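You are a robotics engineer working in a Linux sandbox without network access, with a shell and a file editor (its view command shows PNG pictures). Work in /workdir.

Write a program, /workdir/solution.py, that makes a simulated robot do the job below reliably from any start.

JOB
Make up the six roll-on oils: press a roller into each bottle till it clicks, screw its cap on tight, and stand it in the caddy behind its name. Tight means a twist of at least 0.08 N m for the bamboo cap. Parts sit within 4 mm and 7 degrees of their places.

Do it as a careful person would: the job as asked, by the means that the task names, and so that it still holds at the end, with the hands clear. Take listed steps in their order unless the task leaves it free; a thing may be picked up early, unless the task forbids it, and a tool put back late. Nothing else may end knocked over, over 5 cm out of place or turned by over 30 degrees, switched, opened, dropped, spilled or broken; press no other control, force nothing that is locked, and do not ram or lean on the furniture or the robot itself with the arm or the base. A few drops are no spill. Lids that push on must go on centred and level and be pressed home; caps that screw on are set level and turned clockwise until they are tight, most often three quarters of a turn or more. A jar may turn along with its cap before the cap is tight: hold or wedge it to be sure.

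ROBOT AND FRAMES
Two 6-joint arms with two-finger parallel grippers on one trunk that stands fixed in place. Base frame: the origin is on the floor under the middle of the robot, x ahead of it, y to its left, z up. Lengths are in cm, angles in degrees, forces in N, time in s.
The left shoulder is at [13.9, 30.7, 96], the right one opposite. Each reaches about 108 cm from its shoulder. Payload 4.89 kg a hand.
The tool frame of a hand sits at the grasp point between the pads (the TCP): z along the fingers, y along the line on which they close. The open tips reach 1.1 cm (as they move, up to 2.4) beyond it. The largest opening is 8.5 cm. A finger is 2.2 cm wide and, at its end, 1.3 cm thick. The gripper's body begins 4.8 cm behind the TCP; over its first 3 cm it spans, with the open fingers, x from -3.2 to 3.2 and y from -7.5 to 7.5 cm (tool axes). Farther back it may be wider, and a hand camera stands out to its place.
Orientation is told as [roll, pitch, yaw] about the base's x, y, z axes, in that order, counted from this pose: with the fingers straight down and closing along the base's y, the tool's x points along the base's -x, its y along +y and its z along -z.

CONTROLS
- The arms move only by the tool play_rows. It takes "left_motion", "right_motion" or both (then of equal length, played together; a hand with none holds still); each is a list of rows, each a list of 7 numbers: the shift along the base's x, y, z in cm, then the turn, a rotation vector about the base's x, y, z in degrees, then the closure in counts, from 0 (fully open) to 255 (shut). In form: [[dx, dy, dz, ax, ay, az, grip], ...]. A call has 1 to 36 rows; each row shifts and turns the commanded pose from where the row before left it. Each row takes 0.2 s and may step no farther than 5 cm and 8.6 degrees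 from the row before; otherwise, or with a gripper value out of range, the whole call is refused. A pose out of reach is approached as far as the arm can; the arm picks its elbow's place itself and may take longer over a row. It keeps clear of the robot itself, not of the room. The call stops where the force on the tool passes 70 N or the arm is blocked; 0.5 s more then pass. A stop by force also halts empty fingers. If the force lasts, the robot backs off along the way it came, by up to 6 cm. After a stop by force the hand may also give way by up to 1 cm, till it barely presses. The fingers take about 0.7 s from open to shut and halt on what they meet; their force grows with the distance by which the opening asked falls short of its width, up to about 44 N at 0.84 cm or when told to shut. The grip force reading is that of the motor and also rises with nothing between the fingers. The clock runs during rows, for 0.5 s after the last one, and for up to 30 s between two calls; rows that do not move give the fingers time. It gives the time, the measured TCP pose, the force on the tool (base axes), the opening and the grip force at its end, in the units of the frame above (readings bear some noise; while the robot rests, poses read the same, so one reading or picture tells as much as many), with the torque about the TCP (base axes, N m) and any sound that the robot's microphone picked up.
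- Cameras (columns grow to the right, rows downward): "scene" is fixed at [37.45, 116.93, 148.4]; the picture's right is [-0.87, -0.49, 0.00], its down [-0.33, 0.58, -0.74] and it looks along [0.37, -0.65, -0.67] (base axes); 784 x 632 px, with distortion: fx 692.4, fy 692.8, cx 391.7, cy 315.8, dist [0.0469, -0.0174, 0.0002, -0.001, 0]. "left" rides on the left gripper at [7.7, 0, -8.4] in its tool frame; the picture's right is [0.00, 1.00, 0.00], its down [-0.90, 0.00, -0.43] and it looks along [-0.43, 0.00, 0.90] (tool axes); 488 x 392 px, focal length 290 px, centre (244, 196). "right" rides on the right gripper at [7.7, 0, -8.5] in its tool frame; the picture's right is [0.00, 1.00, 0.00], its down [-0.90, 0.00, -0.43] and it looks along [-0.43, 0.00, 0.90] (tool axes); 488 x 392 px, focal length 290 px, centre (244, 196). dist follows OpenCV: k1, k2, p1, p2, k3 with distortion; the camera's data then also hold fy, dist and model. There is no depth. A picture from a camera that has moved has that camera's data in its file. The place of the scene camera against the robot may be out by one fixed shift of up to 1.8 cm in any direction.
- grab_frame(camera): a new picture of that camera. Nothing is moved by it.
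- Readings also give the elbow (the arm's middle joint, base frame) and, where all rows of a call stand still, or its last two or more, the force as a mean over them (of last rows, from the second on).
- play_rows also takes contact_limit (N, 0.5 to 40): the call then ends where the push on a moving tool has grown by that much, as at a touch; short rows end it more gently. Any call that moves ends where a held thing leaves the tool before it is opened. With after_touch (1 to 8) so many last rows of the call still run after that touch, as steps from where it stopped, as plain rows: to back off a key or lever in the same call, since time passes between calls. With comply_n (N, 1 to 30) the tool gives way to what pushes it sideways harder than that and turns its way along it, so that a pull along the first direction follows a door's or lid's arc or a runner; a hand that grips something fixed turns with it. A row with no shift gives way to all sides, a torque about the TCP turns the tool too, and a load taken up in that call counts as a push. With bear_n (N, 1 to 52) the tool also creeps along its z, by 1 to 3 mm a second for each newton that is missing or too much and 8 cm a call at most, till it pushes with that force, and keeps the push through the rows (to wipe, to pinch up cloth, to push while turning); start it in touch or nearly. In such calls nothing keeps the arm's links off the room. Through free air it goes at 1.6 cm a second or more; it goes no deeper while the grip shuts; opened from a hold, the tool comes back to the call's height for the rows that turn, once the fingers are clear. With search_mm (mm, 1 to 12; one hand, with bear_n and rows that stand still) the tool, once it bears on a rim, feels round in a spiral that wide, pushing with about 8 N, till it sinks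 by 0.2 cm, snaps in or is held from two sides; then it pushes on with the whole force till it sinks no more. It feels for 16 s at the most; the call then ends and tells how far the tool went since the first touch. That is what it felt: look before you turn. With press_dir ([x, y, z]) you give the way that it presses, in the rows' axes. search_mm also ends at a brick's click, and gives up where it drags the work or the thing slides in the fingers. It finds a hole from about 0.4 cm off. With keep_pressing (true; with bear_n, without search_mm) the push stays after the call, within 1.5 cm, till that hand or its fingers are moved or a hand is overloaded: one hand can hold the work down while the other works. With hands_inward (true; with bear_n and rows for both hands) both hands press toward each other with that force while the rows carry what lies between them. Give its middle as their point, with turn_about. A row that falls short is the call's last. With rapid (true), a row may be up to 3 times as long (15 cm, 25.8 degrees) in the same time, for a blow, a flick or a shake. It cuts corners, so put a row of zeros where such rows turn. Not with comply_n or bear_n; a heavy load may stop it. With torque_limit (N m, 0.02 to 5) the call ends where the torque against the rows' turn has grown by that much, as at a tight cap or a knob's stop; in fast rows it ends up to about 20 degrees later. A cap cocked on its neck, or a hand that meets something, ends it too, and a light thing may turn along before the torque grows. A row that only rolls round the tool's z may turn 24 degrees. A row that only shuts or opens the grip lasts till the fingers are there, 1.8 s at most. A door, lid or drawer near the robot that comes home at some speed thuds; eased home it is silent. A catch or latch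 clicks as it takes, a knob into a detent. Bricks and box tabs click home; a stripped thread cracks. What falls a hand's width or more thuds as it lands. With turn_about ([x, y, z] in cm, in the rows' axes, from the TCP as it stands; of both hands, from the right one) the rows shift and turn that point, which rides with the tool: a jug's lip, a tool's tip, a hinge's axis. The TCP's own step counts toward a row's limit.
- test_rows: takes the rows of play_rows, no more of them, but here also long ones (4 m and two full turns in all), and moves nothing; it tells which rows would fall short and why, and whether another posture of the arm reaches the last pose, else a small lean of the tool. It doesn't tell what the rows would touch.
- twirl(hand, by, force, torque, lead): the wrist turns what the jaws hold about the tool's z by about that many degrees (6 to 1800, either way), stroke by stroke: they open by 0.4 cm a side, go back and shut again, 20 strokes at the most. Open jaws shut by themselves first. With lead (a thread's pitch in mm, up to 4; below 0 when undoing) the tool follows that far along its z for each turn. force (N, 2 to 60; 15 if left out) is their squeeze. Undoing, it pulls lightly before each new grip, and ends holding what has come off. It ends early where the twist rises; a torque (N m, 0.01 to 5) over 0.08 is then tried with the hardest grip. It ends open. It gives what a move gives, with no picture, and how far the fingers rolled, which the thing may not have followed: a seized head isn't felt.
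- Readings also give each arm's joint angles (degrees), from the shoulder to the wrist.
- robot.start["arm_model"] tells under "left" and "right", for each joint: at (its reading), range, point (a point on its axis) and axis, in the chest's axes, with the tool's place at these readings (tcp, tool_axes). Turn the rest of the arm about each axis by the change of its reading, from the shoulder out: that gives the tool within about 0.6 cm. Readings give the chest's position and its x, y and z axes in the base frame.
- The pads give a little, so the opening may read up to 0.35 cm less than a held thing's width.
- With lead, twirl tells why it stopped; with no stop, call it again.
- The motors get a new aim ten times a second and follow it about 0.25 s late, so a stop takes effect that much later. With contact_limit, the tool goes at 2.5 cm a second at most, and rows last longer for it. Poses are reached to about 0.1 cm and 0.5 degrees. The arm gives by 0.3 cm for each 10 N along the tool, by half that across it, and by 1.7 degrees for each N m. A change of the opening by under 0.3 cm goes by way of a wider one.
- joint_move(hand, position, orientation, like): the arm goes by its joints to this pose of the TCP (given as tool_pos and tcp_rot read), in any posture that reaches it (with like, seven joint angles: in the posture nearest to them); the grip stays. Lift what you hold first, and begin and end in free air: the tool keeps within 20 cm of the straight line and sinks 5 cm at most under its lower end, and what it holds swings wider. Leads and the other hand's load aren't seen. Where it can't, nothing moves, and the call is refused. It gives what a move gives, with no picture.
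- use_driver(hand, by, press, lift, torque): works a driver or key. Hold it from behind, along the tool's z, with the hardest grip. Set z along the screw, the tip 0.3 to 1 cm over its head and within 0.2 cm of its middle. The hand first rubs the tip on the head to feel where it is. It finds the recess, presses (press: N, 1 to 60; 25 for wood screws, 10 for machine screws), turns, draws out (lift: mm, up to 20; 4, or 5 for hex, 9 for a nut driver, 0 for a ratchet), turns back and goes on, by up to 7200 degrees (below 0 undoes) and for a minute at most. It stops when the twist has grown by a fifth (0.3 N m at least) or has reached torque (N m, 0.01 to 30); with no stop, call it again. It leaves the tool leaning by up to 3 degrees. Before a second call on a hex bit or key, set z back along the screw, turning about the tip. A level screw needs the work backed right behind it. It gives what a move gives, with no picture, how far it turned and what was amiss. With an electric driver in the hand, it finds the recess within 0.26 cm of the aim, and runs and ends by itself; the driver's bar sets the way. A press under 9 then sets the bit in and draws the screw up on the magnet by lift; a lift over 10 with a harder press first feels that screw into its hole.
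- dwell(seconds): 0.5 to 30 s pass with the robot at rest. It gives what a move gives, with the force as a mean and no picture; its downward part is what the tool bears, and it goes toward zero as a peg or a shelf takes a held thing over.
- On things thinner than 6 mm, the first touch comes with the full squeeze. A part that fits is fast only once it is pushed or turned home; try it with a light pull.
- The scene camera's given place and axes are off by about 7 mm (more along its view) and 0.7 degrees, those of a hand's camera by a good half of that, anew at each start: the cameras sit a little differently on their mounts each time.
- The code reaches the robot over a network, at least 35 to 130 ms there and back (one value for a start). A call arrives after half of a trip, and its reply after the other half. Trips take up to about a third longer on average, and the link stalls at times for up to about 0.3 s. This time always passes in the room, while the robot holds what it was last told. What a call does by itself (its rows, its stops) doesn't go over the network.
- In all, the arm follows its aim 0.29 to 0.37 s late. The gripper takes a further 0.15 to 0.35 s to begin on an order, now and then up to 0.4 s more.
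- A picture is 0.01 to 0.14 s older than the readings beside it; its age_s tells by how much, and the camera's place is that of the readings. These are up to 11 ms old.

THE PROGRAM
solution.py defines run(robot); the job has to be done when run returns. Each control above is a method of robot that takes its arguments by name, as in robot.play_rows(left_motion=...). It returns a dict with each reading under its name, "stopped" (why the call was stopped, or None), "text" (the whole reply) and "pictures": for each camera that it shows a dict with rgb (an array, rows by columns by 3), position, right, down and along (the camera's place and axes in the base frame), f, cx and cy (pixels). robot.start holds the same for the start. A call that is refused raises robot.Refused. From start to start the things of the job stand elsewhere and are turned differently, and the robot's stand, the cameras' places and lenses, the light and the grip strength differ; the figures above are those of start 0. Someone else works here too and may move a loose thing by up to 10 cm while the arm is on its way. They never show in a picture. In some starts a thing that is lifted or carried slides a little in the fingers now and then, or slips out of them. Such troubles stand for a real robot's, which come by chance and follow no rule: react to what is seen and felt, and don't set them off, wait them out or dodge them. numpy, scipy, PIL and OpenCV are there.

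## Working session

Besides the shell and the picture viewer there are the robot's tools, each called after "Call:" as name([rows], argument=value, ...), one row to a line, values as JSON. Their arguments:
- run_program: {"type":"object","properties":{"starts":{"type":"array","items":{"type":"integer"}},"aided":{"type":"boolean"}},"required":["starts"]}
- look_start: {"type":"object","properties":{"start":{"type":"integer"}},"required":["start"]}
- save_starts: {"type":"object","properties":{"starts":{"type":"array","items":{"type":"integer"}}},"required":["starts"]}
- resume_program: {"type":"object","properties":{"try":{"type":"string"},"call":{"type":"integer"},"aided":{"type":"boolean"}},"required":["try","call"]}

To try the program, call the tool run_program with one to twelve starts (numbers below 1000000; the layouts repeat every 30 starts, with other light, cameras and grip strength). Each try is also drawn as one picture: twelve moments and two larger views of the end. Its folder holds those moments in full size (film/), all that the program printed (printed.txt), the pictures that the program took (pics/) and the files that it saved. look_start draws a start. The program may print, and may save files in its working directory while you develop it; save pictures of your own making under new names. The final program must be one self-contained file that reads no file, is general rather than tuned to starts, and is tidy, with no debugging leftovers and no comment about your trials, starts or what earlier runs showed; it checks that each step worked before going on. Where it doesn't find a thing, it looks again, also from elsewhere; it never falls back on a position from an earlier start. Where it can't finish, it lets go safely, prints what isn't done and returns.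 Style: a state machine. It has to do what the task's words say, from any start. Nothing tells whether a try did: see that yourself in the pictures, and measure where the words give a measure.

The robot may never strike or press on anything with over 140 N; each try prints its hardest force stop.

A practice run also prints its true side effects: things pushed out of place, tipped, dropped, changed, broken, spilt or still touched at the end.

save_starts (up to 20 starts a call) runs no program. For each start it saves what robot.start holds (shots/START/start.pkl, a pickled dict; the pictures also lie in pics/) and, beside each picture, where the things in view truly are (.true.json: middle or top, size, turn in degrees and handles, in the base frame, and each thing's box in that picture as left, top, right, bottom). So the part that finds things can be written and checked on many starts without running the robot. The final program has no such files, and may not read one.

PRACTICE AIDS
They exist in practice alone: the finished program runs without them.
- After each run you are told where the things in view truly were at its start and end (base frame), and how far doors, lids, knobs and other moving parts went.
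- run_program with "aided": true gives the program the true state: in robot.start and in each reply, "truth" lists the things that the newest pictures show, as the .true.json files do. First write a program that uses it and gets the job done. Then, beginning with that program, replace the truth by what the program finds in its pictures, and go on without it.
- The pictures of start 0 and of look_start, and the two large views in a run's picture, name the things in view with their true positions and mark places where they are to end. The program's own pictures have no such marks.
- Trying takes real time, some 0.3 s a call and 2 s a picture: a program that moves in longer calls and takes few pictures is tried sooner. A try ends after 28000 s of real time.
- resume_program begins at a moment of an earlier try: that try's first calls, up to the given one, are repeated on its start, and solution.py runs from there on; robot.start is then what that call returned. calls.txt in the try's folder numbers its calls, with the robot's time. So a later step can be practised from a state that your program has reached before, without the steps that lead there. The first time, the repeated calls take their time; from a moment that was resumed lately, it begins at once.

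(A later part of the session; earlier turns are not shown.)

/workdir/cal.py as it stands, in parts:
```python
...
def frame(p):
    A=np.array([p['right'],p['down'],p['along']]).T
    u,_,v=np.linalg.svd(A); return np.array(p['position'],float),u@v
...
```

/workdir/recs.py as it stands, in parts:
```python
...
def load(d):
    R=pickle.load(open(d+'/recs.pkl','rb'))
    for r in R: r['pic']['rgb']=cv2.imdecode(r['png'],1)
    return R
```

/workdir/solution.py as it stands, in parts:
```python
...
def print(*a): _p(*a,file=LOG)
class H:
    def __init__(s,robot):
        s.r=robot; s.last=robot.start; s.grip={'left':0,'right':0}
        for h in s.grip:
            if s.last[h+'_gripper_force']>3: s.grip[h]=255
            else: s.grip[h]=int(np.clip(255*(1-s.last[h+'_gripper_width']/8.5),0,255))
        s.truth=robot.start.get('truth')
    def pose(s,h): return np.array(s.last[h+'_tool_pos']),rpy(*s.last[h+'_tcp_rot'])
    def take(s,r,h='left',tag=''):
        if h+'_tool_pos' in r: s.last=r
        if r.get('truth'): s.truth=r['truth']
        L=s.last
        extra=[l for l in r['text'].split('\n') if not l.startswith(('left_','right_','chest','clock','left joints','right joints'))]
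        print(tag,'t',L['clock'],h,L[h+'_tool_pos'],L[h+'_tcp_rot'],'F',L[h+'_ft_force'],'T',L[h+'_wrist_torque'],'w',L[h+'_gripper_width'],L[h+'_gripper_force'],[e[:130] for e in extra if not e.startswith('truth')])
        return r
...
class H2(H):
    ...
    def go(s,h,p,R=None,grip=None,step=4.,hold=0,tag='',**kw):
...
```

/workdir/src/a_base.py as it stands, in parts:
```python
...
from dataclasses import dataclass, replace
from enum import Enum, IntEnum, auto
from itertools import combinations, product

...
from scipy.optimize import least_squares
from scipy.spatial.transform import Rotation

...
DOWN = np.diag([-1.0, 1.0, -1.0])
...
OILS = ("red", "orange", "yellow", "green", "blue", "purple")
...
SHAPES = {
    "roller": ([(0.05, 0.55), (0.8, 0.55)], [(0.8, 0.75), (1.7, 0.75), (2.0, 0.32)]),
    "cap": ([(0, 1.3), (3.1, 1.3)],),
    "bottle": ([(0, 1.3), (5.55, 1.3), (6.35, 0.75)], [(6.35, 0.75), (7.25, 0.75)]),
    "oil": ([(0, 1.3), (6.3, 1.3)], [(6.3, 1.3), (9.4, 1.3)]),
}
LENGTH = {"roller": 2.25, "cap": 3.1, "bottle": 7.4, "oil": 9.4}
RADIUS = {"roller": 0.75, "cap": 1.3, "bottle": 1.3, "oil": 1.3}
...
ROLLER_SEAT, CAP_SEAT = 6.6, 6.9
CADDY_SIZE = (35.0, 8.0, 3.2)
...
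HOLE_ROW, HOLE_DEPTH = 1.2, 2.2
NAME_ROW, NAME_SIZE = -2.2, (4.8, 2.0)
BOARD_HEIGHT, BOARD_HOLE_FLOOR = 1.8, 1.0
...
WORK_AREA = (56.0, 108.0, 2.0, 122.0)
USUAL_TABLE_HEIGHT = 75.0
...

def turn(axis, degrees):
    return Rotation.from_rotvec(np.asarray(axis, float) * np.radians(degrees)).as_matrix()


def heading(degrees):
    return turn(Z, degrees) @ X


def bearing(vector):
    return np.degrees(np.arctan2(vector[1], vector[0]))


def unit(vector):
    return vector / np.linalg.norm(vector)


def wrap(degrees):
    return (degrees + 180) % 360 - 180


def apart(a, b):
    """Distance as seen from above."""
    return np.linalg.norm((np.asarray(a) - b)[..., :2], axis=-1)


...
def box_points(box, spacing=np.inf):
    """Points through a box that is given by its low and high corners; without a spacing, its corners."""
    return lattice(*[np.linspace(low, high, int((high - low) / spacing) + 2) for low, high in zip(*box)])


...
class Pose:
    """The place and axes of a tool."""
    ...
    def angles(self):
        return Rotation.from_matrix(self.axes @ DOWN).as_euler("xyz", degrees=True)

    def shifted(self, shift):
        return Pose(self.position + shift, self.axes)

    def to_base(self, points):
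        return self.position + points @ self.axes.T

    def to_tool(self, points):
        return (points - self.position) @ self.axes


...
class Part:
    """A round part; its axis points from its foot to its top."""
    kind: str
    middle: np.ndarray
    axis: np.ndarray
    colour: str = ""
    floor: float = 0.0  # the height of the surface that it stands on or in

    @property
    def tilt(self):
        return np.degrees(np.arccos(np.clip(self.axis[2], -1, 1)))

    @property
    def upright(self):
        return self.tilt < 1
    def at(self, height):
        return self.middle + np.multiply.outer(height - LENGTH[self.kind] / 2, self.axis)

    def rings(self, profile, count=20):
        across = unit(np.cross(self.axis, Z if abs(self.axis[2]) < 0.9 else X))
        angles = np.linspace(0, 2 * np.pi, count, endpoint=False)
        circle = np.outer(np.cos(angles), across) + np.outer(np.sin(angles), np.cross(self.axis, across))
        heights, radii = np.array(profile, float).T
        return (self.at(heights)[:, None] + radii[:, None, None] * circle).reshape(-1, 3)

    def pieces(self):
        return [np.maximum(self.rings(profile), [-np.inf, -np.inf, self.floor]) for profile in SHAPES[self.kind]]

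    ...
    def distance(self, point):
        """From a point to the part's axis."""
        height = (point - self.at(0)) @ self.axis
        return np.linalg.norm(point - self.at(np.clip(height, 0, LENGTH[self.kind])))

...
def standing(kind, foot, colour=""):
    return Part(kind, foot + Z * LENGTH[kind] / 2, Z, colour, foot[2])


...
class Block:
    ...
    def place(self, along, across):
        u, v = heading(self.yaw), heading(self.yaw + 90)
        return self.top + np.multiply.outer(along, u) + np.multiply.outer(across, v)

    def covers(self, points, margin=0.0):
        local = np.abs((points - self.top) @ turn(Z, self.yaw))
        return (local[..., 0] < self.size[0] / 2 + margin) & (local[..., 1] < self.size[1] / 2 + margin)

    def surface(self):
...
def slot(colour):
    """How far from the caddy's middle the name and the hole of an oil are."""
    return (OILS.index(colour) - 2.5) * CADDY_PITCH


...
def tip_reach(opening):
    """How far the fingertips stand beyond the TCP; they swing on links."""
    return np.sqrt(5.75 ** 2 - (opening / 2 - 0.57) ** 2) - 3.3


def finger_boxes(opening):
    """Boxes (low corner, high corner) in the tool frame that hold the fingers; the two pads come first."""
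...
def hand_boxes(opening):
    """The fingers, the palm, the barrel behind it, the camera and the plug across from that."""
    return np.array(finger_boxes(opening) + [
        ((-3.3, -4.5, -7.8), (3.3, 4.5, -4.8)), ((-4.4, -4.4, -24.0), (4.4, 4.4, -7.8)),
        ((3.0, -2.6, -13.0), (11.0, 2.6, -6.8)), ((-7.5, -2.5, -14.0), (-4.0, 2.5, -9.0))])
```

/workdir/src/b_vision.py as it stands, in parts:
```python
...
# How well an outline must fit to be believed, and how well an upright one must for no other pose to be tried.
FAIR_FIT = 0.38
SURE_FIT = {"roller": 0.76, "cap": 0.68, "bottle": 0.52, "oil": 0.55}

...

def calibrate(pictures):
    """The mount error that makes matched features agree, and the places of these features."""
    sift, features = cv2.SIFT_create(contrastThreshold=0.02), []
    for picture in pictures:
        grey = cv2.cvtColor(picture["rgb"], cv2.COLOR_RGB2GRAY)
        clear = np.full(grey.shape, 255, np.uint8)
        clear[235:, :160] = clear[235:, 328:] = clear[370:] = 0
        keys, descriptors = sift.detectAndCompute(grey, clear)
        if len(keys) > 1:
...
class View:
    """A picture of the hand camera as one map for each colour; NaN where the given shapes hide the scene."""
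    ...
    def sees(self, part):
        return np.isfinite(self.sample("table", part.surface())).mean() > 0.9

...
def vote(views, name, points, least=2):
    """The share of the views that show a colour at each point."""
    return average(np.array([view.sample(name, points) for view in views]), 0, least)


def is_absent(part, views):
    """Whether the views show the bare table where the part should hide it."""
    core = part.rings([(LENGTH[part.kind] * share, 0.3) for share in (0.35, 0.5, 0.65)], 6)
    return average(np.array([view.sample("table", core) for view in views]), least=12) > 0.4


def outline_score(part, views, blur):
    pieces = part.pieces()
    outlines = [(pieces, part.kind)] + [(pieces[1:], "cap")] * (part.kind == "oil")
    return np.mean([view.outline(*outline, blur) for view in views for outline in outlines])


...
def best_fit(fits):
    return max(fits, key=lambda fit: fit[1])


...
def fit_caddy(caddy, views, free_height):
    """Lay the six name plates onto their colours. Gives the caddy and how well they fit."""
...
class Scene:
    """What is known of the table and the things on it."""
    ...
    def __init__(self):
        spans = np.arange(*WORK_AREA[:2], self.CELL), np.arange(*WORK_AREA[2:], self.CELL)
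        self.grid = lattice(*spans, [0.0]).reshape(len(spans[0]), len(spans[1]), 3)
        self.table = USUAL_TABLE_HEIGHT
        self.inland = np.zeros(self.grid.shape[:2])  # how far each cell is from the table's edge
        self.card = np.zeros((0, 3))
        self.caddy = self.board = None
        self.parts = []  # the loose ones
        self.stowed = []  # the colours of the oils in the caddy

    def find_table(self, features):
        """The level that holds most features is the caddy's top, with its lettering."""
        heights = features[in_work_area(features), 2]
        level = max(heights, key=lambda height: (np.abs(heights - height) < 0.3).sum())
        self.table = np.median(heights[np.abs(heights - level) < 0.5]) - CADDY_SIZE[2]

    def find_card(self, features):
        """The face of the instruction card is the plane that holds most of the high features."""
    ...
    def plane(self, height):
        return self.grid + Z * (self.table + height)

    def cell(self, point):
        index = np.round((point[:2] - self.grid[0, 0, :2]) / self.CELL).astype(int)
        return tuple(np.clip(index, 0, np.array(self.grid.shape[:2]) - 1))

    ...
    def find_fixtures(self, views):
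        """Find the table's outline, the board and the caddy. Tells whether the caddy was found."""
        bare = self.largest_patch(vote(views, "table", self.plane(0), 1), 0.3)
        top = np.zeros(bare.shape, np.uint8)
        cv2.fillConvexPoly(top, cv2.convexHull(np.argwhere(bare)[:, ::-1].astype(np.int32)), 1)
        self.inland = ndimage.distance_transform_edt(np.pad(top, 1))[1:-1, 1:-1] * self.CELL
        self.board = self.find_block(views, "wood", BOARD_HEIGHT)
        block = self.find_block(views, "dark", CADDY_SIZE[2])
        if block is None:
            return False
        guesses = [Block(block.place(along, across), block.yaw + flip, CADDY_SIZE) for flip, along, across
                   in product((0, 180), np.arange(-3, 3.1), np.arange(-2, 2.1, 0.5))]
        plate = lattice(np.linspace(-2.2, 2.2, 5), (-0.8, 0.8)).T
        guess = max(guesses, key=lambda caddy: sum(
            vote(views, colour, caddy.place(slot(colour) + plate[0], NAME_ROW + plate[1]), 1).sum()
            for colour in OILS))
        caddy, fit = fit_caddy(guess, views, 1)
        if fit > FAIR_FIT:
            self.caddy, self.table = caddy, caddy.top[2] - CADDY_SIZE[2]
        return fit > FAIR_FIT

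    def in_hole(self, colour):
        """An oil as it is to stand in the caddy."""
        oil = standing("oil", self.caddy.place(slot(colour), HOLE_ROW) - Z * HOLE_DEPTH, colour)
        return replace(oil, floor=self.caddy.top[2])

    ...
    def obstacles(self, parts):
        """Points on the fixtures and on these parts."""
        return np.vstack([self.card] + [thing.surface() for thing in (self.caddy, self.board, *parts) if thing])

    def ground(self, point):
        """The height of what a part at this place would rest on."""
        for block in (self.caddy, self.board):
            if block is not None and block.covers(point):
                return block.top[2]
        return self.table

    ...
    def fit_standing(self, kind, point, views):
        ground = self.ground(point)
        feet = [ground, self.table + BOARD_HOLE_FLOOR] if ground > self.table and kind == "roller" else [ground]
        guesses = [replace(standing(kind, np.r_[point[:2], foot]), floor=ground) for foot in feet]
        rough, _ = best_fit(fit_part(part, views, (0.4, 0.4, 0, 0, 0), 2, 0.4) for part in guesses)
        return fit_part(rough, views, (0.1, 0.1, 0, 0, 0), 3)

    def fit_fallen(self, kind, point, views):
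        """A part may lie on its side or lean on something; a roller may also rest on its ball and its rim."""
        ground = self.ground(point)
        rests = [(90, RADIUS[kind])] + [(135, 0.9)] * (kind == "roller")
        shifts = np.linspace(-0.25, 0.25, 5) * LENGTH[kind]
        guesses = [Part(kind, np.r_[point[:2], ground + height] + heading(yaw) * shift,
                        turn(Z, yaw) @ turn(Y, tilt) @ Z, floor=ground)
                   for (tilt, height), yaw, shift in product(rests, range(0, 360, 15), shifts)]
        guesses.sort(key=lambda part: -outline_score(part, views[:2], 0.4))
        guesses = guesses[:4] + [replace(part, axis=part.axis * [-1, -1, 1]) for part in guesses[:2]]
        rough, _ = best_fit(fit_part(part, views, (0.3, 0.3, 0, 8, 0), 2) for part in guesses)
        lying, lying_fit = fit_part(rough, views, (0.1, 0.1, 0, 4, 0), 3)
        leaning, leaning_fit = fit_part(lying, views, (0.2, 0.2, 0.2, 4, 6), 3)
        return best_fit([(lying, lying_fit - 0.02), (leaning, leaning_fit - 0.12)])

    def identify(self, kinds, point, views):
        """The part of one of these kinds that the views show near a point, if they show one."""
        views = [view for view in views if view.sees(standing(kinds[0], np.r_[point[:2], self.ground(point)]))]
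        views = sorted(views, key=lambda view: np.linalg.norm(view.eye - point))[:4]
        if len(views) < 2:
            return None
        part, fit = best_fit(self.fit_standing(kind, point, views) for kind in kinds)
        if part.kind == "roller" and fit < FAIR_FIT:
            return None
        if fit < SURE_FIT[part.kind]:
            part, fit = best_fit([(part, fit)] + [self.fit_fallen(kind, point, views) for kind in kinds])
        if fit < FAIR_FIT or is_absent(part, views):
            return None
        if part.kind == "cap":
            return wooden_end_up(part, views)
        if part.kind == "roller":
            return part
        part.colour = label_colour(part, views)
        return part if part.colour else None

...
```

View /workdir/v/a.png

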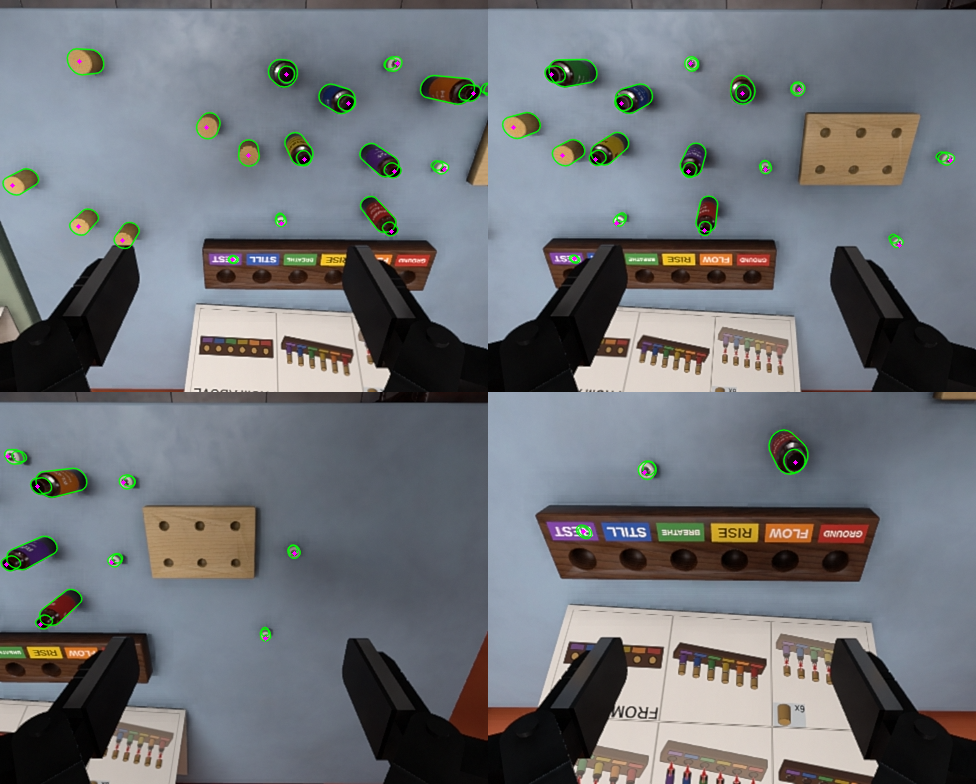

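```bash
cd /workdir && python - <<'E'
b=open('src/b_vision.py').read()
b=b.replace('''FAIR_FIT = 0.38
SURE_FIT =''','''FAIR_FIT = {"roller": 0.45, "cap": 0.4, "bottle": 0.35, "oil": 0.35, "caddy": 0.4}
SURE_FIT =''')
b=b.replace('''        if fit > FAIR_FIT:
            self.caddy, self.table = caddy, caddy.top[2] - CADDY_SIZE[2]
        return fit > FAIR_FIT
''','''        if fit < FAIR_FIT["caddy"]:
            return False
        self.caddy, self.table = caddy, caddy.top[2] - CADDY_SIZE[2]
        self.edge = self.grid[top > 0][:, 0].min()
        return True
''')
b=b.replace('''        self.table = USUAL_TABLE_HEIGHT
''','''        self.table, self.edge = USUAL_TABLE_HEIGHT, WORK_AREA[0]
''')
b=b.replace('''        feet = [ground, self.table + BOARD_HOLE_FLOOR] if ground > self.table and kind == "roller" else [ground]
''','''        feet = [ground]
        if kind == "roller" and self.board and self.board.covers(point):
            feet.append(self.table + BOARD_HOLE_FLOOR)
''')
old=b[b.index('    def identify('):b.index('        if part.kind == "cap":\n            return wooden')]
b=b.replace(old,'''    def best_views(self, part, views):
        """Up to four near views of a part; those with a known thing in the way are taken only to make up two."""
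        views = sorted((view for view in views if view.sees(part)), key=lambda view: apart(view.eye, part.middle))
        offsets = self.obstacles(self.things()) - part.middle
        free = []
        for view in views:
            sight = unit(view.eye - part.middle)
            ahead = offsets[offsets @ sight > 1.5]
            if np.linalg.norm(np.cross(ahead, sight), axis=1).min(initial=9) > RADIUS[part.kind]:
                free.append(view)
        return free[:4] if len(free) > 1 else (free + [view for view in views if view not in free])[:2]

    def identify(self, kinds, point, views):
        """The part of one of these kinds that the views show near a point, if they show one."""
        views = self.best_views(standing(kinds[0], np.r_[point[:2], self.ground(point)]), views)
        if len(views) < 2:
            return None
        part, fit = best_fit(self.fit_standing(kind, point, views) for kind in kinds)
        if part.kind == "roller" and fit < FAIR_FIT["roller"] - 0.1:
            return None
        if fit < SURE_FIT[part.kind]:
            part, fit = best_fit([(part, fit)] + [self.fit_fallen(kind, point, views) for kind in kinds])
        if fit < FAIR_FIT[part.kind] or is_absent(part, views):
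            return None
''')
b=b.replace("(lying, lying_fit - 0.02), (leaning, leaning_fit - 0.12)","(lying, lying_fit - 0.03), (leaning, leaning_fit - 0.13)")
open('src/b_vision.py','w').write(b)
E
cat > src/c_plan.py <<'E'
# ---------------------------------------------------------------------------------------- planning

ARM_BASE = np.array([6.0, 42.0, 96.0])
WRIST_LENGTH, WRIST_LINK, WRIST_OFFSET, WRIST_RADIUS = 24.2, 10.0, 13.3, 7.0
MAX_STRETCH, MAX_ROLL = 80.5, 150.0
CAMERA_PLACE, CAMERA_AXIS = np.array([7.7, 0.0, -8.4]), np.array([-0.43, 0.0, 0.9])
WIDE_OPEN = 8.5

# For each part: the height at which the pads take it, and how far beyond that their tips go.
HOLD = {"roller": (1.25, 0.25), "cap": (2.2, 0.9), "bottle": (5.0, 0.6), "oil": (5.2, 0.6)}
YAWS = range(-180, 180, 15)
# The leans at which the hand can work at the table's level; above zero its camera is on the low side.
LEANS = range(-55, 36, 5)
TRAVEL_HEIGHT, TRAVEL_MARGIN, EDGE_MARGIN = 8.6, 1.5, 12.0


def attitude(yaw, lean):
    """The axes of a hand whose fingers close level and point down, or by the lean toward the yaw."""
    return turn(Z, yaw) @ turn(Y, -lean) @ DOWN


def upright_lean(axis):
    """The lean at which an axis that is given in the tool frame points up."""
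    return np.degrees(np.arctan2(-axis[0], -axis[2]))


def arm_bearing(wrist):
    """Where the left arm points when its wrist is at this place. At this yaw the hand isn't rolled."""
    return bearing(wrist - ARM_BASE) + np.degrees(np.arcsin(WRIST_OFFSET / apart(wrist, ARM_BASE)))


def arm_posture(pose):
    """The left arm's stretch, the roll of its hand and the places of its three wrist joints."""
    back, _, forward = pose.axes.T
    wrist = pose.position - WRIST_LENGTH * forward
    side = heading(arm_bearing(wrist) + 90)
    link = unit(np.cross(forward, side))
    joints = wrist + np.array([0 * link, -WRIST_LINK * link, WRIST_OFFSET * side - WRIST_LINK * link])
    roll = np.degrees(np.arctan2(-back @ np.cross(link, forward), -back @ link))
    return np.linalg.norm(joints[2] - ARM_BASE), roll, joints


def in_reach(pose):
    stretch, roll, _ = arm_posture(pose)
    return stretch < MAX_STRETCH and abs(roll) < MAX_ROLL


def unwound_angles(pose):
    """Roll, pitch and yaw, with the yaw counted so that the way between two of them passes no joint limit."""
    roll, pitch, yaw = pose.angles
    straight = arm_bearing(pose.position - WRIST_LENGTH * pose.axes[:, 2])
    return np.array([roll, pitch, straight + wrap(yaw - straight)])


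def lowest(pose, boxes):
    """The height of the lowest corner of boxes in the tool frame."""
    return pose.position[2] + (boxes * pose.axes[2]).min(1).sum(1).min()


def cap_on(bottle, seat):
    return standing("cap", bottle.at(seat))


def grasp_pose(part, yaw, lean):
    axes, width = attitude(yaw, lean), 2 * RADIUS[part.kind]
    height, depth = HOLD[part.kind]
    pose = Pose(part.at(height) + (depth - tip_reach(width)) * axes[:, 2], axes)
    return pose.shifted(Z * max(0.0, part.floor + 0.15 - lowest(pose, hand_boxes(width)[:2])))


def resting_pose(load, spot, yaw, tilt):
    """The pose in which a held part stands (tilt 0) or lies (tilt 90 or -90) on a spot."""
    axes = attitude(yaw, wrap(upright_lean(load.axis) + tilt))
    middle = spot + Z * (RADIUS[load.kind] if tilt else LENGTH[load.kind] / 2)
    return Pose(middle - axes @ load.middle, axes)


def resting_tilts(axis):
    """The tilts at which a part can be set down, upright first, when its axis lies so in the tool frame."""
    return [tilt for tilt in (0, 90, -90) if LEANS[0] - 2 < wrap(upright_lean(axis) + tilt) < LEANS[-1] + 2]


def best_of(options):
    """Of pairs of a merit and a choice, the choice with the highest merit; None if all are impossible."""
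    merit, choice = max(options, key=lambda option: option[0], default=(-np.inf, None))
    return choice if merit > -np.inf else None


@dataclass
class Grasp:
    pose: Pose
    opening: float
    lean: float


class Room:
    """The space above a level, with points on all that rises into it."""

    def __init__(self, level, points):
        self.level, self.points = level, points[points[:, 2] > level + 0.05]
        self.tree = KDTree(self.points)

    def gap(self, pose, boxes, enough=3.0):
        """The distance from boxes in the tool frame to the nearest obstacle, if it is less than enough."""
        local = pose.to_tool(self.points)
        local = local[((local > boxes[:, 0].min(0) - enough) & (local < boxes[:, 1].max(0) + enough)).all(1)]
        outside = np.maximum(np.maximum(boxes[:, None, 0] - local, local - boxes[:, None, 1]), 0)
        return np.sqrt((outside ** 2).sum(-1).min(initial=enough ** 2))

    def clearance(self, pose, boxes):
        """How far the left hand and wrist keep from everything; the pads alone may come down to the level."""
        joints = arm_posture(pose)[2]
        wrist = min(self.tree.query(joints)[0].min(), joints[:, 2].min() - self.level) - WRIST_RADIUS
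        return min(self.gap(pose, boxes), wrist, lowest(pose, boxes[2:]) - self.level)

    def merit(self, pose, opening):
        """How good a pose is to work in: clear of things, upright and little rolled."""
        if not (in_reach(pose) and in_reach(pose.shifted(Z * TRAVEL_HEIGHT))):
            return -np.inf
        clearance = self.clearance(pose, hand_boxes(opening))
        lean = np.degrees(np.arccos(min(1.0, -pose.axes[2, 2])))
        return min(clearance, 1.5) - lean / 25 - abs(arm_posture(pose)[1]) / 500 if clearance > 0.2 else -np.inf

    def grasps(self, part, leans):
        yaws = YAWS if abs(part.axis[2]) > 0.99 else (bearing(part.axis), bearing(-part.axis))
        for yaw, lean in product(yaws, leans):
            pose = grasp_pose(part, yaw, lean)
            tilts = resting_tilts(part.axis @ pose.axes)
            for play, penalty in ((1.3, 0.0), (0.7, 0.7)) if tilts else ():
                grasp = Grasp(pose, 2 * RADIUS[part.kind] + play, lean)
                yield self.merit(pose, grasp.opening) - penalty - abs(tilts[0]) / 10, grasp

    def grasp(self, part, leans=None):
        """The best way to take a part, such that a fallen one can be set down upright or nearer to it."""
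        if leans is None and part.upright:
            return self.grasp(part, (0,)) or self.grasp(part, range(-30, 36, 5))
        return best_of(self.grasps(part, LEANS if leans is None else leans))

    def placing(self, load, spots, tilt=0, yaws=YAWS):
        """The best pose to set a held part on one of these spots; a lying one with its top toward the arm."""
        def option(spot, yaw):
            pose = resting_pose(load, spot, yaw, tilt)
            outward = pose.axes @ load.axis @ unit((spot - ARM_BASE) * [1, 1, 0])
            return self.merit(pose, 2 * RADIUS[load.kind] + 1.3) - outward, pose

        return best_of(option(spot, yaw) for spot, yaw in product(spots, yaws))

    def above(self, pose, boxes, height=TRAVEL_HEIGHT):
        """The lowest pose, this one or above it, in which the boxes are that high and clear of everything."""
        pose = pose.shifted(Z * max(0.0, self.level + height - lowest(pose, boxes)))
        for _ in range(25):
            if self.clearance(pose, boxes) > TRAVEL_MARGIN - 0.01:
                break
            pose = pose.shifted(Z)
        return pose

    def route(self, start, goal, boxes, least_x):
        """Poses that lead up from the start and over all obstacles to a place above the goal.

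        Between its ends the route keeps beyond least_x, so that a load isn't carried along the table's edge.
        """
        length = apart(start.position, goal.position)
        first, last = unwound_angles(start), unwound_angles(goal)
        poses = []
        for share in np.linspace(0, 1, int(max(length / 3.2, np.linalg.norm(last - first) / 8)) + 2):
            position = start.position + share * (goal.position - start.position)
            position[0] = max(position[0], min(least_x, start.position[0] + 1.5 * share * length,
                                               goal.position[0] + 1.5 * (1 - share) * length))
            axes = Rotation.from_euler("xyz", first + share * (last - first), degrees=True).as_matrix() @ DOWN
            height = min(TRAVEL_HEIGHT, apart(position, start.position))
            poses.append(self.above(Pose(position, axes), boxes, height))
        heights = np.array([pose.position[2] for pose in poses])
        arch = ndimage.maximum_filter1d(heights, 3)
        arch = np.minimum(np.maximum.accumulate(arch), np.maximum.accumulate(arch[::-1])[::-1])
        return [pose.shifted(Z * rise) for pose, rise in zip(poses, arch - heights)] + poses[-1:]

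    def viewpoint(self, target, yaw, distance, boxes):
        """A pose that aims the hand camera at a target, leaning outward as far as the arm's reach needs."""
        for lean in range(0, 46, 5):
            axes = turn(heading(bearing(target - ARM_BASE) + 90), -lean) @ attitude(yaw, 0)
            pose = self.above(Pose(target - axes @ (CAMERA_PLACE + distance * CAMERA_AXIS), axes), boxes)
            if arm_posture(pose)[0] < MAX_STRETCH - 1:
                break
        return pose


E
cat > src/d_hands.py <<'E'
# ------------------------------------------------------------------------------------------- hands

STILL = np.zeros(6)


class Mishap(Exception):
    """A step didn't go as it should."""


class Hand:
    """Moves one hand and keeps its latest readings."""

    def __init__(self, robot, side):
        self.robot, self.side, self.reading = robot, side, robot.start
        self.closure = 0
        self.load = None  # the part that it carries, in the tool frame
        self.clicked = False

    def read(self, name):
        return self.reading[f"{self.side}_{name}"]

    @property
    def pose(self):
        axes = Rotation.from_euler("xyz", self.read("tcp_rot"), degrees=True).as_matrix() @ DOWN
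        return Pose(np.array(self.read("tool_pos")), axes)

    @property
    def opening(self):
        return self.read("gripper_width")

    def boxes(self):
        """The space that the hand takes with its load, or at any opening if it has none."""
        if self.load is None:
            return np.vstack([hand_boxes(WIDE_OPEN), [((-1.5, -5.9, -4.8), (1.5, 5.9, 2.5))]])
        points = self.load.surface()
        return np.vstack([hand_boxes(self.opening), [(points.min(0), points.max(0))]])

    def surface(self):
        return self.pose.to_base(np.vstack([box_points(box, 1.3) for box in hand_boxes(self.opening)]))

    def play(self, rows, **options):
        """Play rows of shift and turn. Tells whether a limit among the options ended them."""
        for first in range(0, len(rows), 36):
            motion = [[*map(float, row), self.closure] for row in rows[first:first + 36]]
            self.reading = self.robot.play_rows(**{f"{self.side}_motion": motion}, **options)
            self.clicked |= any("heard" in line and "snap" in line for line in self.reading["text"].splitlines())
            stop = self.reading["stopped"]
            if self.load and self.opening < 1.4 * RADIUS[self.load.kind]:
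                kind, self.load = self.load.kind, None
                raise Mishap(f"the {kind} is no longer in the fingers")
            if stop and (not options or "passed its limit" in stop or "left the tool" in stop):
                raise Mishap(stop)
            if stop:
                return True
        return False

    def follow(self, poses, step=4.5, **options):
        """Go straight from pose to pose, in rows of that length at most, and come to rest."""
        rows, last = [], self.pose
        for pose in poses:
            change = last.change_to(pose)
            count = int(max(np.linalg.norm(change[:3]) / step, np.linalg.norm(change[3:]) / 8.4)) + 1
            rows += [change / count] * count
            last = pose
        return self.play(rows + [STILL] * 2, **options)

    def settle(self, goal):
        """Take out what is left between the hand and a pose that it has been sent to."""
        for _ in range(4):
            change = self.pose.change_to(goal)
            if np.linalg.norm(change[:3]) > 2:
                raise Mishap(f"the {self.side} hand didn't get to its place")
            if np.linalg.norm(change[:3]) < 0.05 and np.linalg.norm(change[3:]) < 0.25:
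                return
            self.play([0.8 * change, STILL])

    def approach(self, goal):
        """Go straight to a pose, ready to stop at a touch, and settle there."""
        if self.follow([goal], 0.5, contact_limit=4):
            if np.linalg.norm(self.pose.position - goal.position) > 0.5:
                raise Mishap(f"the {self.side} hand met something on its way")
            goal = goal.shifted(Z * (self.pose.position[2] + 0.1 - goal.position[2]))
        self.settle(goal)

    def feel_down(self, goal, start, force=3):
        """Sink slowly from that high above a pose till the load bears. Gives the height above the pose."""
        raised = goal.shifted(Z * start)
        if self.pose.position[2] < raised.position[2]:
            self.follow([self.pose.shifted(Z * (raised.position[2] - self.pose.position[2])), raised])
        self.approach(raised)
        self.follow([goal.shifted(-0.8 * Z)], 0.15, contact_limit=force)
        return self.pose.position[2] - goal.position[2]

    def spin(self, degrees, **options):
        """Roll an upright hand, clockwise below zero. Tells whether a limit ended it."""
        count = int(abs(degrees) / 22) + 1
        return self.play([np.r_[0, 0, 0, 0, 0, degrees / count]] * count, **options)

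    def set_jaws(self, opening):
        closure = int(np.clip(round(255 * (1 - opening / WIDE_OPEN)), 0, 255))
        if closure != self.closure:
            self.closure = closure
            self.play([STILL])

    def squeeze(self, kind, opening=0.0):
        self.set_jaws(opening)
        if not -0.4 < self.opening - 2 * RADIUS[kind] < 0.25:
            raise Mishap(f"the {self.side} fingers didn't close on a {kind}")

    def take_up(self, part):
        """Note that a part rides with the hand from now on. The pads have centred it between them."""
        pose, flat = self.pose, [1, 0, 1]
        self.load = Part(part.kind, pose.to_tool(part.middle) * flat, unit(part.axis @ pose.axes * flat), part.colour)

    def let_go(self, play=1.1):
        """Open the fingers a little. Gives the part as it is left."""
        load, pose, self.load = self.load, self.pose, None
        self.set_jaws(2 * RADIUS[load.kind] + play)
        return replace(load, middle=pose.to_base(load.middle), axis=pose.axes @ load.axis)

    def photograph(self):
        """A picture of the hand's camera, and the shapes of what the hand itself hides in it."""
        shapes = [box_points(box) for box in finger_boxes(self.opening)] + (self.load.pieces() if self.load else [])
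        picture = self.robot.grab_frame(camera=self.side)["pictures"][self.side]
        return picture, [self.pose.to_base(shape) for shape in shapes]


class Vise(Hand):
    """The right hand. It reaches in level from beyond the table's edge and holds a bottle low on its body."""
    BEARING, OPENING, INSET, BACK = 30.0, 4.6, 4.5, 10.0
    AXES = attitude(BEARING, 82) @ turn(Z, 180)
    SPAN = np.arange(12.0, 36.1)  # the stretch of the edge that it can serve, in y
    POSTURE = [37.6, 60.1, 0.0, 70.7, 30.7, -82.7, -1.3]

    def __init__(self, robot):
        super().__init__(robot, "right")
        self.engaged = False

    def grip_pose(self, spot, back=0.0):
        return Pose(spot + 3.2 * Z - (1.2 + back) * self.AXES[:, 2], self.AXES)

    def unfold(self):
        """Turn the hand level in the free air in front of the table."""
        self.follow([Pose(np.array([48.0, 5.0, 100.0]), DOWN)])
        ready = Pose(np.array([50.0, 12.0, 88.0]), self.AXES)
        self.reading = self.robot.joint_move(hand=self.side, position=ready.position.tolist(),
                                             orientation=ready.angles.tolist(), like=self.POSTURE)
        self.settle(ready)

    def stand_by(self, spot):
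        self.set_jaws(self.OPENING)
        self.follow([self.grip_pose(spot, self.BACK)])

    def clamp(self, bottle):
        """Close on a standing bottle. Gives it as it stands then, centred between the pads."""
        self.engaged = True
        self.approach(self.grip_pose(bottle.at(0)))
        self.squeeze(bottle.kind)
        pose = self.pose
        across = unit(pose.axes[:, 1] * [1, 1, 0])
        return replace(bottle, middle=bottle.middle + across * ((pose.to_base(1.2 * Z) - bottle.middle) @ across))

    def release(self):
        if self.engaged:
            self.set_jaws(self.OPENING)
            self.follow([self.pose.shifted(-self.BACK * self.AXES[:, 2])], 2.0)
            self.engaged = False


E
cat > src/e_job.py <<'E'
# --------------------------------------------------------------------------------------------- job

State = Enum("State", "PREPARE SURVEY CHOOSE INSPECT TIDY CLAMP PRESS_ROLLER SEAT_CAP SCREW_CAP STOW "
                      "RECOVER FINISH END")
Stage = IntEnum("Stage", "BARE ROLLER_IN CAP_ON TIGHT")

# Where the camera is aimed in a survey, and the yaw of the hand. The turned views serve its calibration.
SURVEY = ([(72, y, 0) for y in range(8, 99, 18)] + [(90, y, 0) for y in range(100, 11, -22)]
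          + [(90, 42, -90), (90, 60, 90), (88, 52, 150)])
MAX_SEARCHES, MAX_MISHAPS, MAX_STEPS = 3, 30, 400

# A cap needs 0.08 N m. It is turned against well more than that, with a squeeze that slips before the thread strips.
CAP_TORQUE, CAP_SQUEEZE = 0.2, 2.05
STROKE, LEAST_TURN = 305.0, 400.0


class Job:
    """The states of the job. Each does one step, checks it and gives the next state."""

    def __init__(self, robot):
        self.hand, self.vise, self.scene = Hand(robot, "left"), Vise(robot), Scene()
        self.mount = np.zeros(6)
        self.stages = dict.fromkeys(OILS, Stage.BARE)
        self.work = None  # the bottle in the vise
        self.spot = None  # where the next bottle is to stand in the vise
        self.target = self.purpose = None  # the part to fetch next, and the state that it is wanted for
        self.searches = self.mishaps = 0
        self.checked = False  # whether a survey has seen the caddy since the last oil went in

    # Looking and moving

    def room(self, level=None, without=None):
        """The room as the left hand finds it now."""
        things = [thing for thing in self.scene.things() + [self.work] if thing is not without]
        points = np.vstack([self.scene.obstacles(things), self.vise.surface()])
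        return Room(self.scene.table if level is None else level, points)

    def travel(self, goal):
        least_x = self.scene.edge + EDGE_MARGIN if self.hand.load else -np.inf
        self.hand.follow(self.room().route(self.hand.pose, goal, self.hand.boxes(), least_x))

    def look(self, target, yaw, distance):
        self.travel(self.room().viewpoint(target, yaw, distance, self.hand.boxes()))
        if not self.hand.load:
            self.hand.set_jaws(WIDE_OPEN)
        return self.hand.photograph()

    def views(self, shots):
        return [View(*shot, self.mount, self.scene.table) for shot in shots]

    def detect(self, views, area):
        """Bring the list of parts up to date, and note which bottles have a cap on."""
        scene = self.scene
        scene.parts = [part for part in scene.parts if not is_absent(part, views)]
        if self.work:
            area = area & (apart(scene.grid, self.work.middle) > 2.5)
        scene.detect(views, area, any(self.stages[colour] > Stage.BARE for colour in self.loose_colours()))
        for part in scene.parts:
            if part.kind == "bottle":
                self.stages[part.colour] = min(self.stages[part.colour], Stage.ROLLER_IN)
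            elif part.kind == "oil" and self.stages[part.colour] == Stage.ROLLER_IN:
                self.stages[part.colour] = Stage.CAP_ON

    def grasp_for(self, part):
        return self.room(part.floor, part).grasp(part)

    def close_on(self, part, grasp):
        if grasp is None:
            raise Mishap(f"there is no room to take a {part.kind}")
        self.travel(grasp.pose)
        self.hand.set_jaws(grasp.opening)
        self.hand.approach(grasp.pose)
        self.hand.squeeze(part.kind)

    def pick_target(self):
        self.close_on(self.target, self.grasp_for(self.target))
        self.scene.parts.remove(self.target)
        self.hand.take_up(self.target)

    def bring(self, spots, tilt=0, yaws=YAWS):
        """Carry the load to above the best of these spots. Gives the pose in which it would rest there."""
        goal = self.room(without=self.work).placing(self.hand.load, spots, tilt, yaws)
        if goal is None:
            raise Mishap(f"there is no room to set a {self.hand.load.kind} down")
        self.travel(goal)
        return goal

    def set_down(self, goal):
        """Lower the load onto the table and let go. Gives the part as it is left."""
        if self.hand.feel_down(goal, 1.2) > 1.0:
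            raise Mishap(f"something is under the {self.hand.load.kind}")
        part = self.hand.let_go()
        if part.tilt < 10:
            return standing(part.kind, np.r_[part.at(0)[:2], self.scene.table], part.colour)
        return replace(part, floor=self.scene.table)

    def put_aside(self):
        """Set the load down in the open, upright if the grip allows it."""
        scene = self.scene
        spots = scene.plane(0)[::12, ::12][scene.inland[::12, ::12] > EDGE_MARGIN]
        spots = spots[apart(spots, ARM_BASE) < 82]
        space = KDTree(self.room().points[:, :2]).query(spots[:, :2])[0]
        merits = np.minimum(space, 9) - apart(spots, self.hand.pose.position) / 25
        tilts = resting_tilts(self.hand.load.axis) or [0]
        scene.parts.append(self.set_down(self.bring(spots[np.argsort(-merits)[:6]], tilts[0])))

    # Deciding

    def loose_colours(self):
        return [colour for colour in OILS if colour not in self.scene.stowed]

    def loose(self, *kinds):
        """The loose parts of these kinds; the nearest to the caddy first, since it fills up around them."""
        parts = [part for part in self.scene.parts if part.kind in kinds]
        return sorted(parts, key=lambda part: self.scene.caddy.distance(part.middle))

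    def parts_are_missing(self):
        stages = [self.stages[colour] for colour in self.loose_colours()]
        return (len(self.loose("bottle", "oil")) < len(stages) - bool(self.work)
                or len(self.loose("roller")) < sum(stage < Stage.ROLLER_IN for stage in stages)
                or len(self.loose("cap")) < sum(stage < Stage.CAP_ON for stage in stages))

    def can_finish(self, bottle):
        stage = self.stages[bottle.colour]
        return (stage >= Stage.ROLLER_IN or self.loose("roller")) and (stage >= Stage.CAP_ON or self.loose("cap"))

    def gets_walled_in(self, part):
        """Whether a full caddy would bar the way to a part."""
        if self.scene.caddy.distance(part.middle) > 12:
            return False
        full = self.scene.obstacles([self.scene.in_hole(colour) for colour in OILS])
        return Room(part.floor, full).grasp(part) is None

    def find_spot(self, bottle):
        """Choose the freest place along the table's edge for the vise. Gives the parts that are in its way."""
        scene, boxes = self.scene, hand_boxes(self.vise.OPENING)
        rooms = {part: Room(scene.table, part.surface()) for part in scene.parts if part is not bottle}

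        def gaps(spot):
            return {part: min(room.gap(self.vise.grip_pose(spot), boxes, 6.0), part.distance(spot) - 3.5)
                    for part, room in rooms.items()}

        columns = [scene.cell(np.array([0, y]))[1] for y in self.vise.SPAN]
        spots = [scene.plane(0)[np.argmax(scene.inland[:, column] > self.vise.INSET), column] for column in columns]
        spots = [spot for spot in spots if scene.inland[scene.cell(spot)] > self.vise.INSET]
        self.spot = max(spots, key=lambda spot: min(gaps(spot).values(), default=0)
                        - abs(spot[1] - self.vise.SPAN.mean()) / 10)
        return [part for part, gap in gaps(self.spot).items() if gap < 0.8]

    def fetch(self, parts, purpose):
        """Go on with the first of these parts that the hand can get at."""
        self.target, self.purpose = next(filter(self.grasp_for, parts), None), purpose
        return self.target and State.INSPECT

    # States

    def prepare(self):
        self.vise.unfold()
        return State.SURVEY

    def survey(self):
        """Look over the whole table; each further search does so from other places."""
        scene, (shift, twist) = self.scene, ((0, 0), (9, 50), (-5, -50))[self.searches % 3]
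        shots = [self.look(np.array([x, y + shift, scene.table]), yaw or twist, 32) for x, y, yaw in SURVEY]
        if scene.caddy is None:
            self.mount, features = calibrate([picture for picture, _ in shots])
            scene.find_table(features)
            scene.find_card(features)
        views = self.views(shots)
        self.searches += 1
        if not scene.find_fixtures(views):
            return State.SURVEY if self.searches < MAX_SEARCHES else State.FINISH
        scene.stowed = [colour for colour in scene.stowed if shows_cap(scene.in_hole(colour), views)]
        self.checked = True
        self.detect(views, True)
        return State.CHOOSE

    def choose(self):
        if not self.loose_colours():
            return State.FINISH if self.checked else State.SURVEY
        if self.parts_are_missing() and self.searches < MAX_SEARCHES:
            return State.SURVEY
        state = self.choose_for_work() if self.work else self.choose_bottle()
        if state is None:
            raise Mishap("the hand can't get at the next part")
        return state

    def choose_for_work(self):
        stage = self.stages[self.work.colour]
        if stage == Stage.BARE:
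            return self.fetch(self.loose("roller"), State.PRESS_ROLLER)
        if stage == Stage.ROLLER_IN:
            return self.fetch(self.loose("cap"), State.SEAT_CAP)
        return State.SCREW_CAP if stage == Stage.CAP_ON else State.STOW

    def choose_bottle(self):
        """With the vise empty: first put the table in order, then go on with the most advanced bottle."""
        bottles = sorted(filter(self.can_finish, self.loose("bottle", "oil")),
                         key=lambda bottle: -self.stages[bottle.colour])
        if not bottles:
            return State.FINISH
        parts = self.scene.parts
        state = (self.fetch([part for part in parts if not part.upright], State.CHOOSE)
                 or self.fetch(filter(self.gets_walled_in, parts), State.TIDY))
        if state or not self.fetch(bottles, State.CLAMP):
            return state
        in_the_way = self.find_spot(self.target)
        return self.fetch(in_the_way, State.TIDY) if in_the_way else State.INSPECT

    def inspect(self):
        """Look at the target closely from three sides, and at what is around it."""
        part, scene = self.target, self.scene
        straight = arm_bearing(part.middle)
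        way = 1 if arm_posture(self.hand.pose)[1] < 0 else -1
        views = self.views([self.look(part.middle, straight + way * yaw, 22) for yaw in (-110, 0, 110)])
        scene.parts.remove(part)
        self.detect(views, apart(scene.grid, part.middle) < 12)
        self.target = next((found for found in scene.parts
                            if found.kind == part.kind and part.distance(found.middle) < 1.5), None)
        if self.target is None:
            self.searches = 0
            return State.CHOOSE
        return self.purpose if self.target.upright else State.TIDY

    def tidy(self):
        """Move a part that has fallen or is badly placed into the open."""
        self.pick_target()
        self.put_aside()
        return State.CHOOSE

    def clamp(self):
        """Stand a bottle in the vise. The two hands close across each other, which tells its place both ways."""
        self.vise.stand_by(self.spot)
        self.pick_target()
        self.work = self.set_down(self.bring([self.spot], yaws=(self.vise.BEARING - 90, self.vise.BEARING + 90)))
        self.travel(self.hand.pose.shifted(Z * 12))
        self.work = self.vise.clamp(self.work)
        return State.CHOOSE

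    def press_roller(self):
        self.pick_target()
        goal = self.bring([self.work.at(ROLLER_SEAT)])
        self.hand.clicked = False
        self.hand.feel_down(goal, 1.5, force=8)
        if not self.hand.clicked:
            self.hand.play([STILL] * 4, bear_n=10, search_mm=5, press_dir=[0, 0, -1])
        if not self.hand.clicked:
            raise Mishap("the roller didn't click in")
        self.stages[self.work.colour] = Stage.ROLLER_IN
        self.work.kind, self.work.middle = "oil", self.work.at(LENGTH["oil"] / 2)
        self.hand.let_go()
        return State.CHOOSE

    def seat_cap(self):
        """Set a cap on the neck. If it stops high, feel for the lowest place along the pads."""
        self.pick_target()
        goal = self.bring([self.work.at(CAP_SEAT)])
        along, heights = unit(goal.axes[:, 0] * [1, 1, 0]), {}
        for shift in (0.0, 0.25, -0.25, 0.5, -0.5):
            heights[shift] = self.hand.feel_down(goal.shifted(along * shift), 2.6)
            if heights[shift] < 0.18:
                break
        else:
            if self.hand.feel_down(goal.shifted(along * min(heights, key=heights.get)), 2.6) > 0.9:
                raise Mishap("the cap doesn't go onto the neck")
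        self.stages[self.work.colour] = Stage.CAP_ON
        self.hand.let_go()
        return State.CHOOSE

    def screw_cap(self):
        """Turn the cap stroke by stroke, centred on the bottle, till the twist rises."""
        hand, cap = self.hand, cap_on(self.work, CAP_SEAT)
        first_yaw = arm_bearing(cap.middle) + STROKE / 2
        pose = grasp_pose(cap, first_yaw, 0)
        self.travel(pose)
        turned, start_height = 0.0, pose.position[2]
        for _ in range(5):
            hand.set_jaws(3.6)
            hand.spin(first_yaw - unwound_angles(hand.pose)[2])
            hand.approach(pose)
            hand.squeeze("cap", CAP_SQUEEZE)
            stopped = hand.spin(-STROKE, bear_n=4, torque_limit=CAP_TORQUE)
            turned += first_yaw - unwound_angles(hand.pose)[2]
            pose = pose.shifted(Z * (hand.pose.position[2] - pose.position[2]))
            if stopped:
                break
        twist, sunk = abs(hand.read("wrist_torque")[2]), start_height - pose.position[2]
        NOTE("screw", turned, twist, sunk)
        if twist < 0.7 * CAP_TORQUE or turned < LEAST_TURN or sunk < 0.3:
            self.take_cap_off(turned)
            raise Mishap("the cap didn't take its thread")
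        self.stages[self.work.colour] = Stage.TIGHT
        hand.set_jaws(3.6)
        return State.CHOOSE

    def take_cap_off(self, turned):
        hand = self.hand
        for _ in range(3):
            hand.set_jaws(3.6)
            hand.spin(arm_bearing(self.work.middle) - STROKE / 2 - unwound_angles(hand.pose)[2])
            hand.squeeze("cap")
            hand.spin(STROKE, bear_n=2)
        hand.take_up(cap_on(self.work, CAP_SEAT))
        self.stages[self.work.colour] = Stage.ROLLER_IN

    def stow(self):
        """Take the oil by its cap, at the lean that its hole asks for, and stand it in the caddy."""
        hand, scene, oil = self.hand, self.scene, self.work
        seat = LENGTH["oil"] - LENGTH["cap"]
        at_hole = self.grasp_for(cap_on(scene.in_hole(oil.colour), seat))
        if at_hole is None:
            raise Mishap("there is no room at the caddy")
        self.close_on(oil, self.room(without=oil).grasp(cap_on(oil, seat), (at_hole.lean,)))
        self.vise.release()
        self.work = None
        hand.take_up(oil)
        name = scene.caddy.place(slot(oil.colour) * 0.6, NAME_ROW)
        shots = [self.look(name, arm_bearing(name), 24)]
        yaw = [at_hole.pose.angles[2]]
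        self.bring([scene.in_hole(oil.colour).at(0)], yaws=yaw)
        caddy, fit = fit_caddy(scene.caddy, self.views(shots + [hand.photograph()]), 0)
        NOTE("caddy", caddy, fit, scene.caddy)
        if fit < FAIR_FIT["caddy"] or apart(caddy.top, scene.caddy.top) > 1:
            raise Mishap("the caddy isn't where it was")
        scene.caddy = caddy
        goal = resting_pose(hand.load, scene.in_hole(oil.colour).at(0), yaw[0], 0)
        shifts = [0 * X] + [radius * heading(way) for radius in (0.3, 0.55) for way in (0, 180, 60, 240, 120, 300)]
        if not any(hand.feel_down(goal.shifted(shift), HOLE_DEPTH + 0.8) < 0.8 for shift in shifts):
            raise Mishap("the oil doesn't go into its hole")
        hand.let_go(0.9)
        scene.stowed.append(oil.colour)
        self.checked = False
        return State.CHOOSE

    def clear_hands(self):
        """Put down what the left hand carries, raise it and take the vise away."""
        if self.hand.load:
            self.put_aside()
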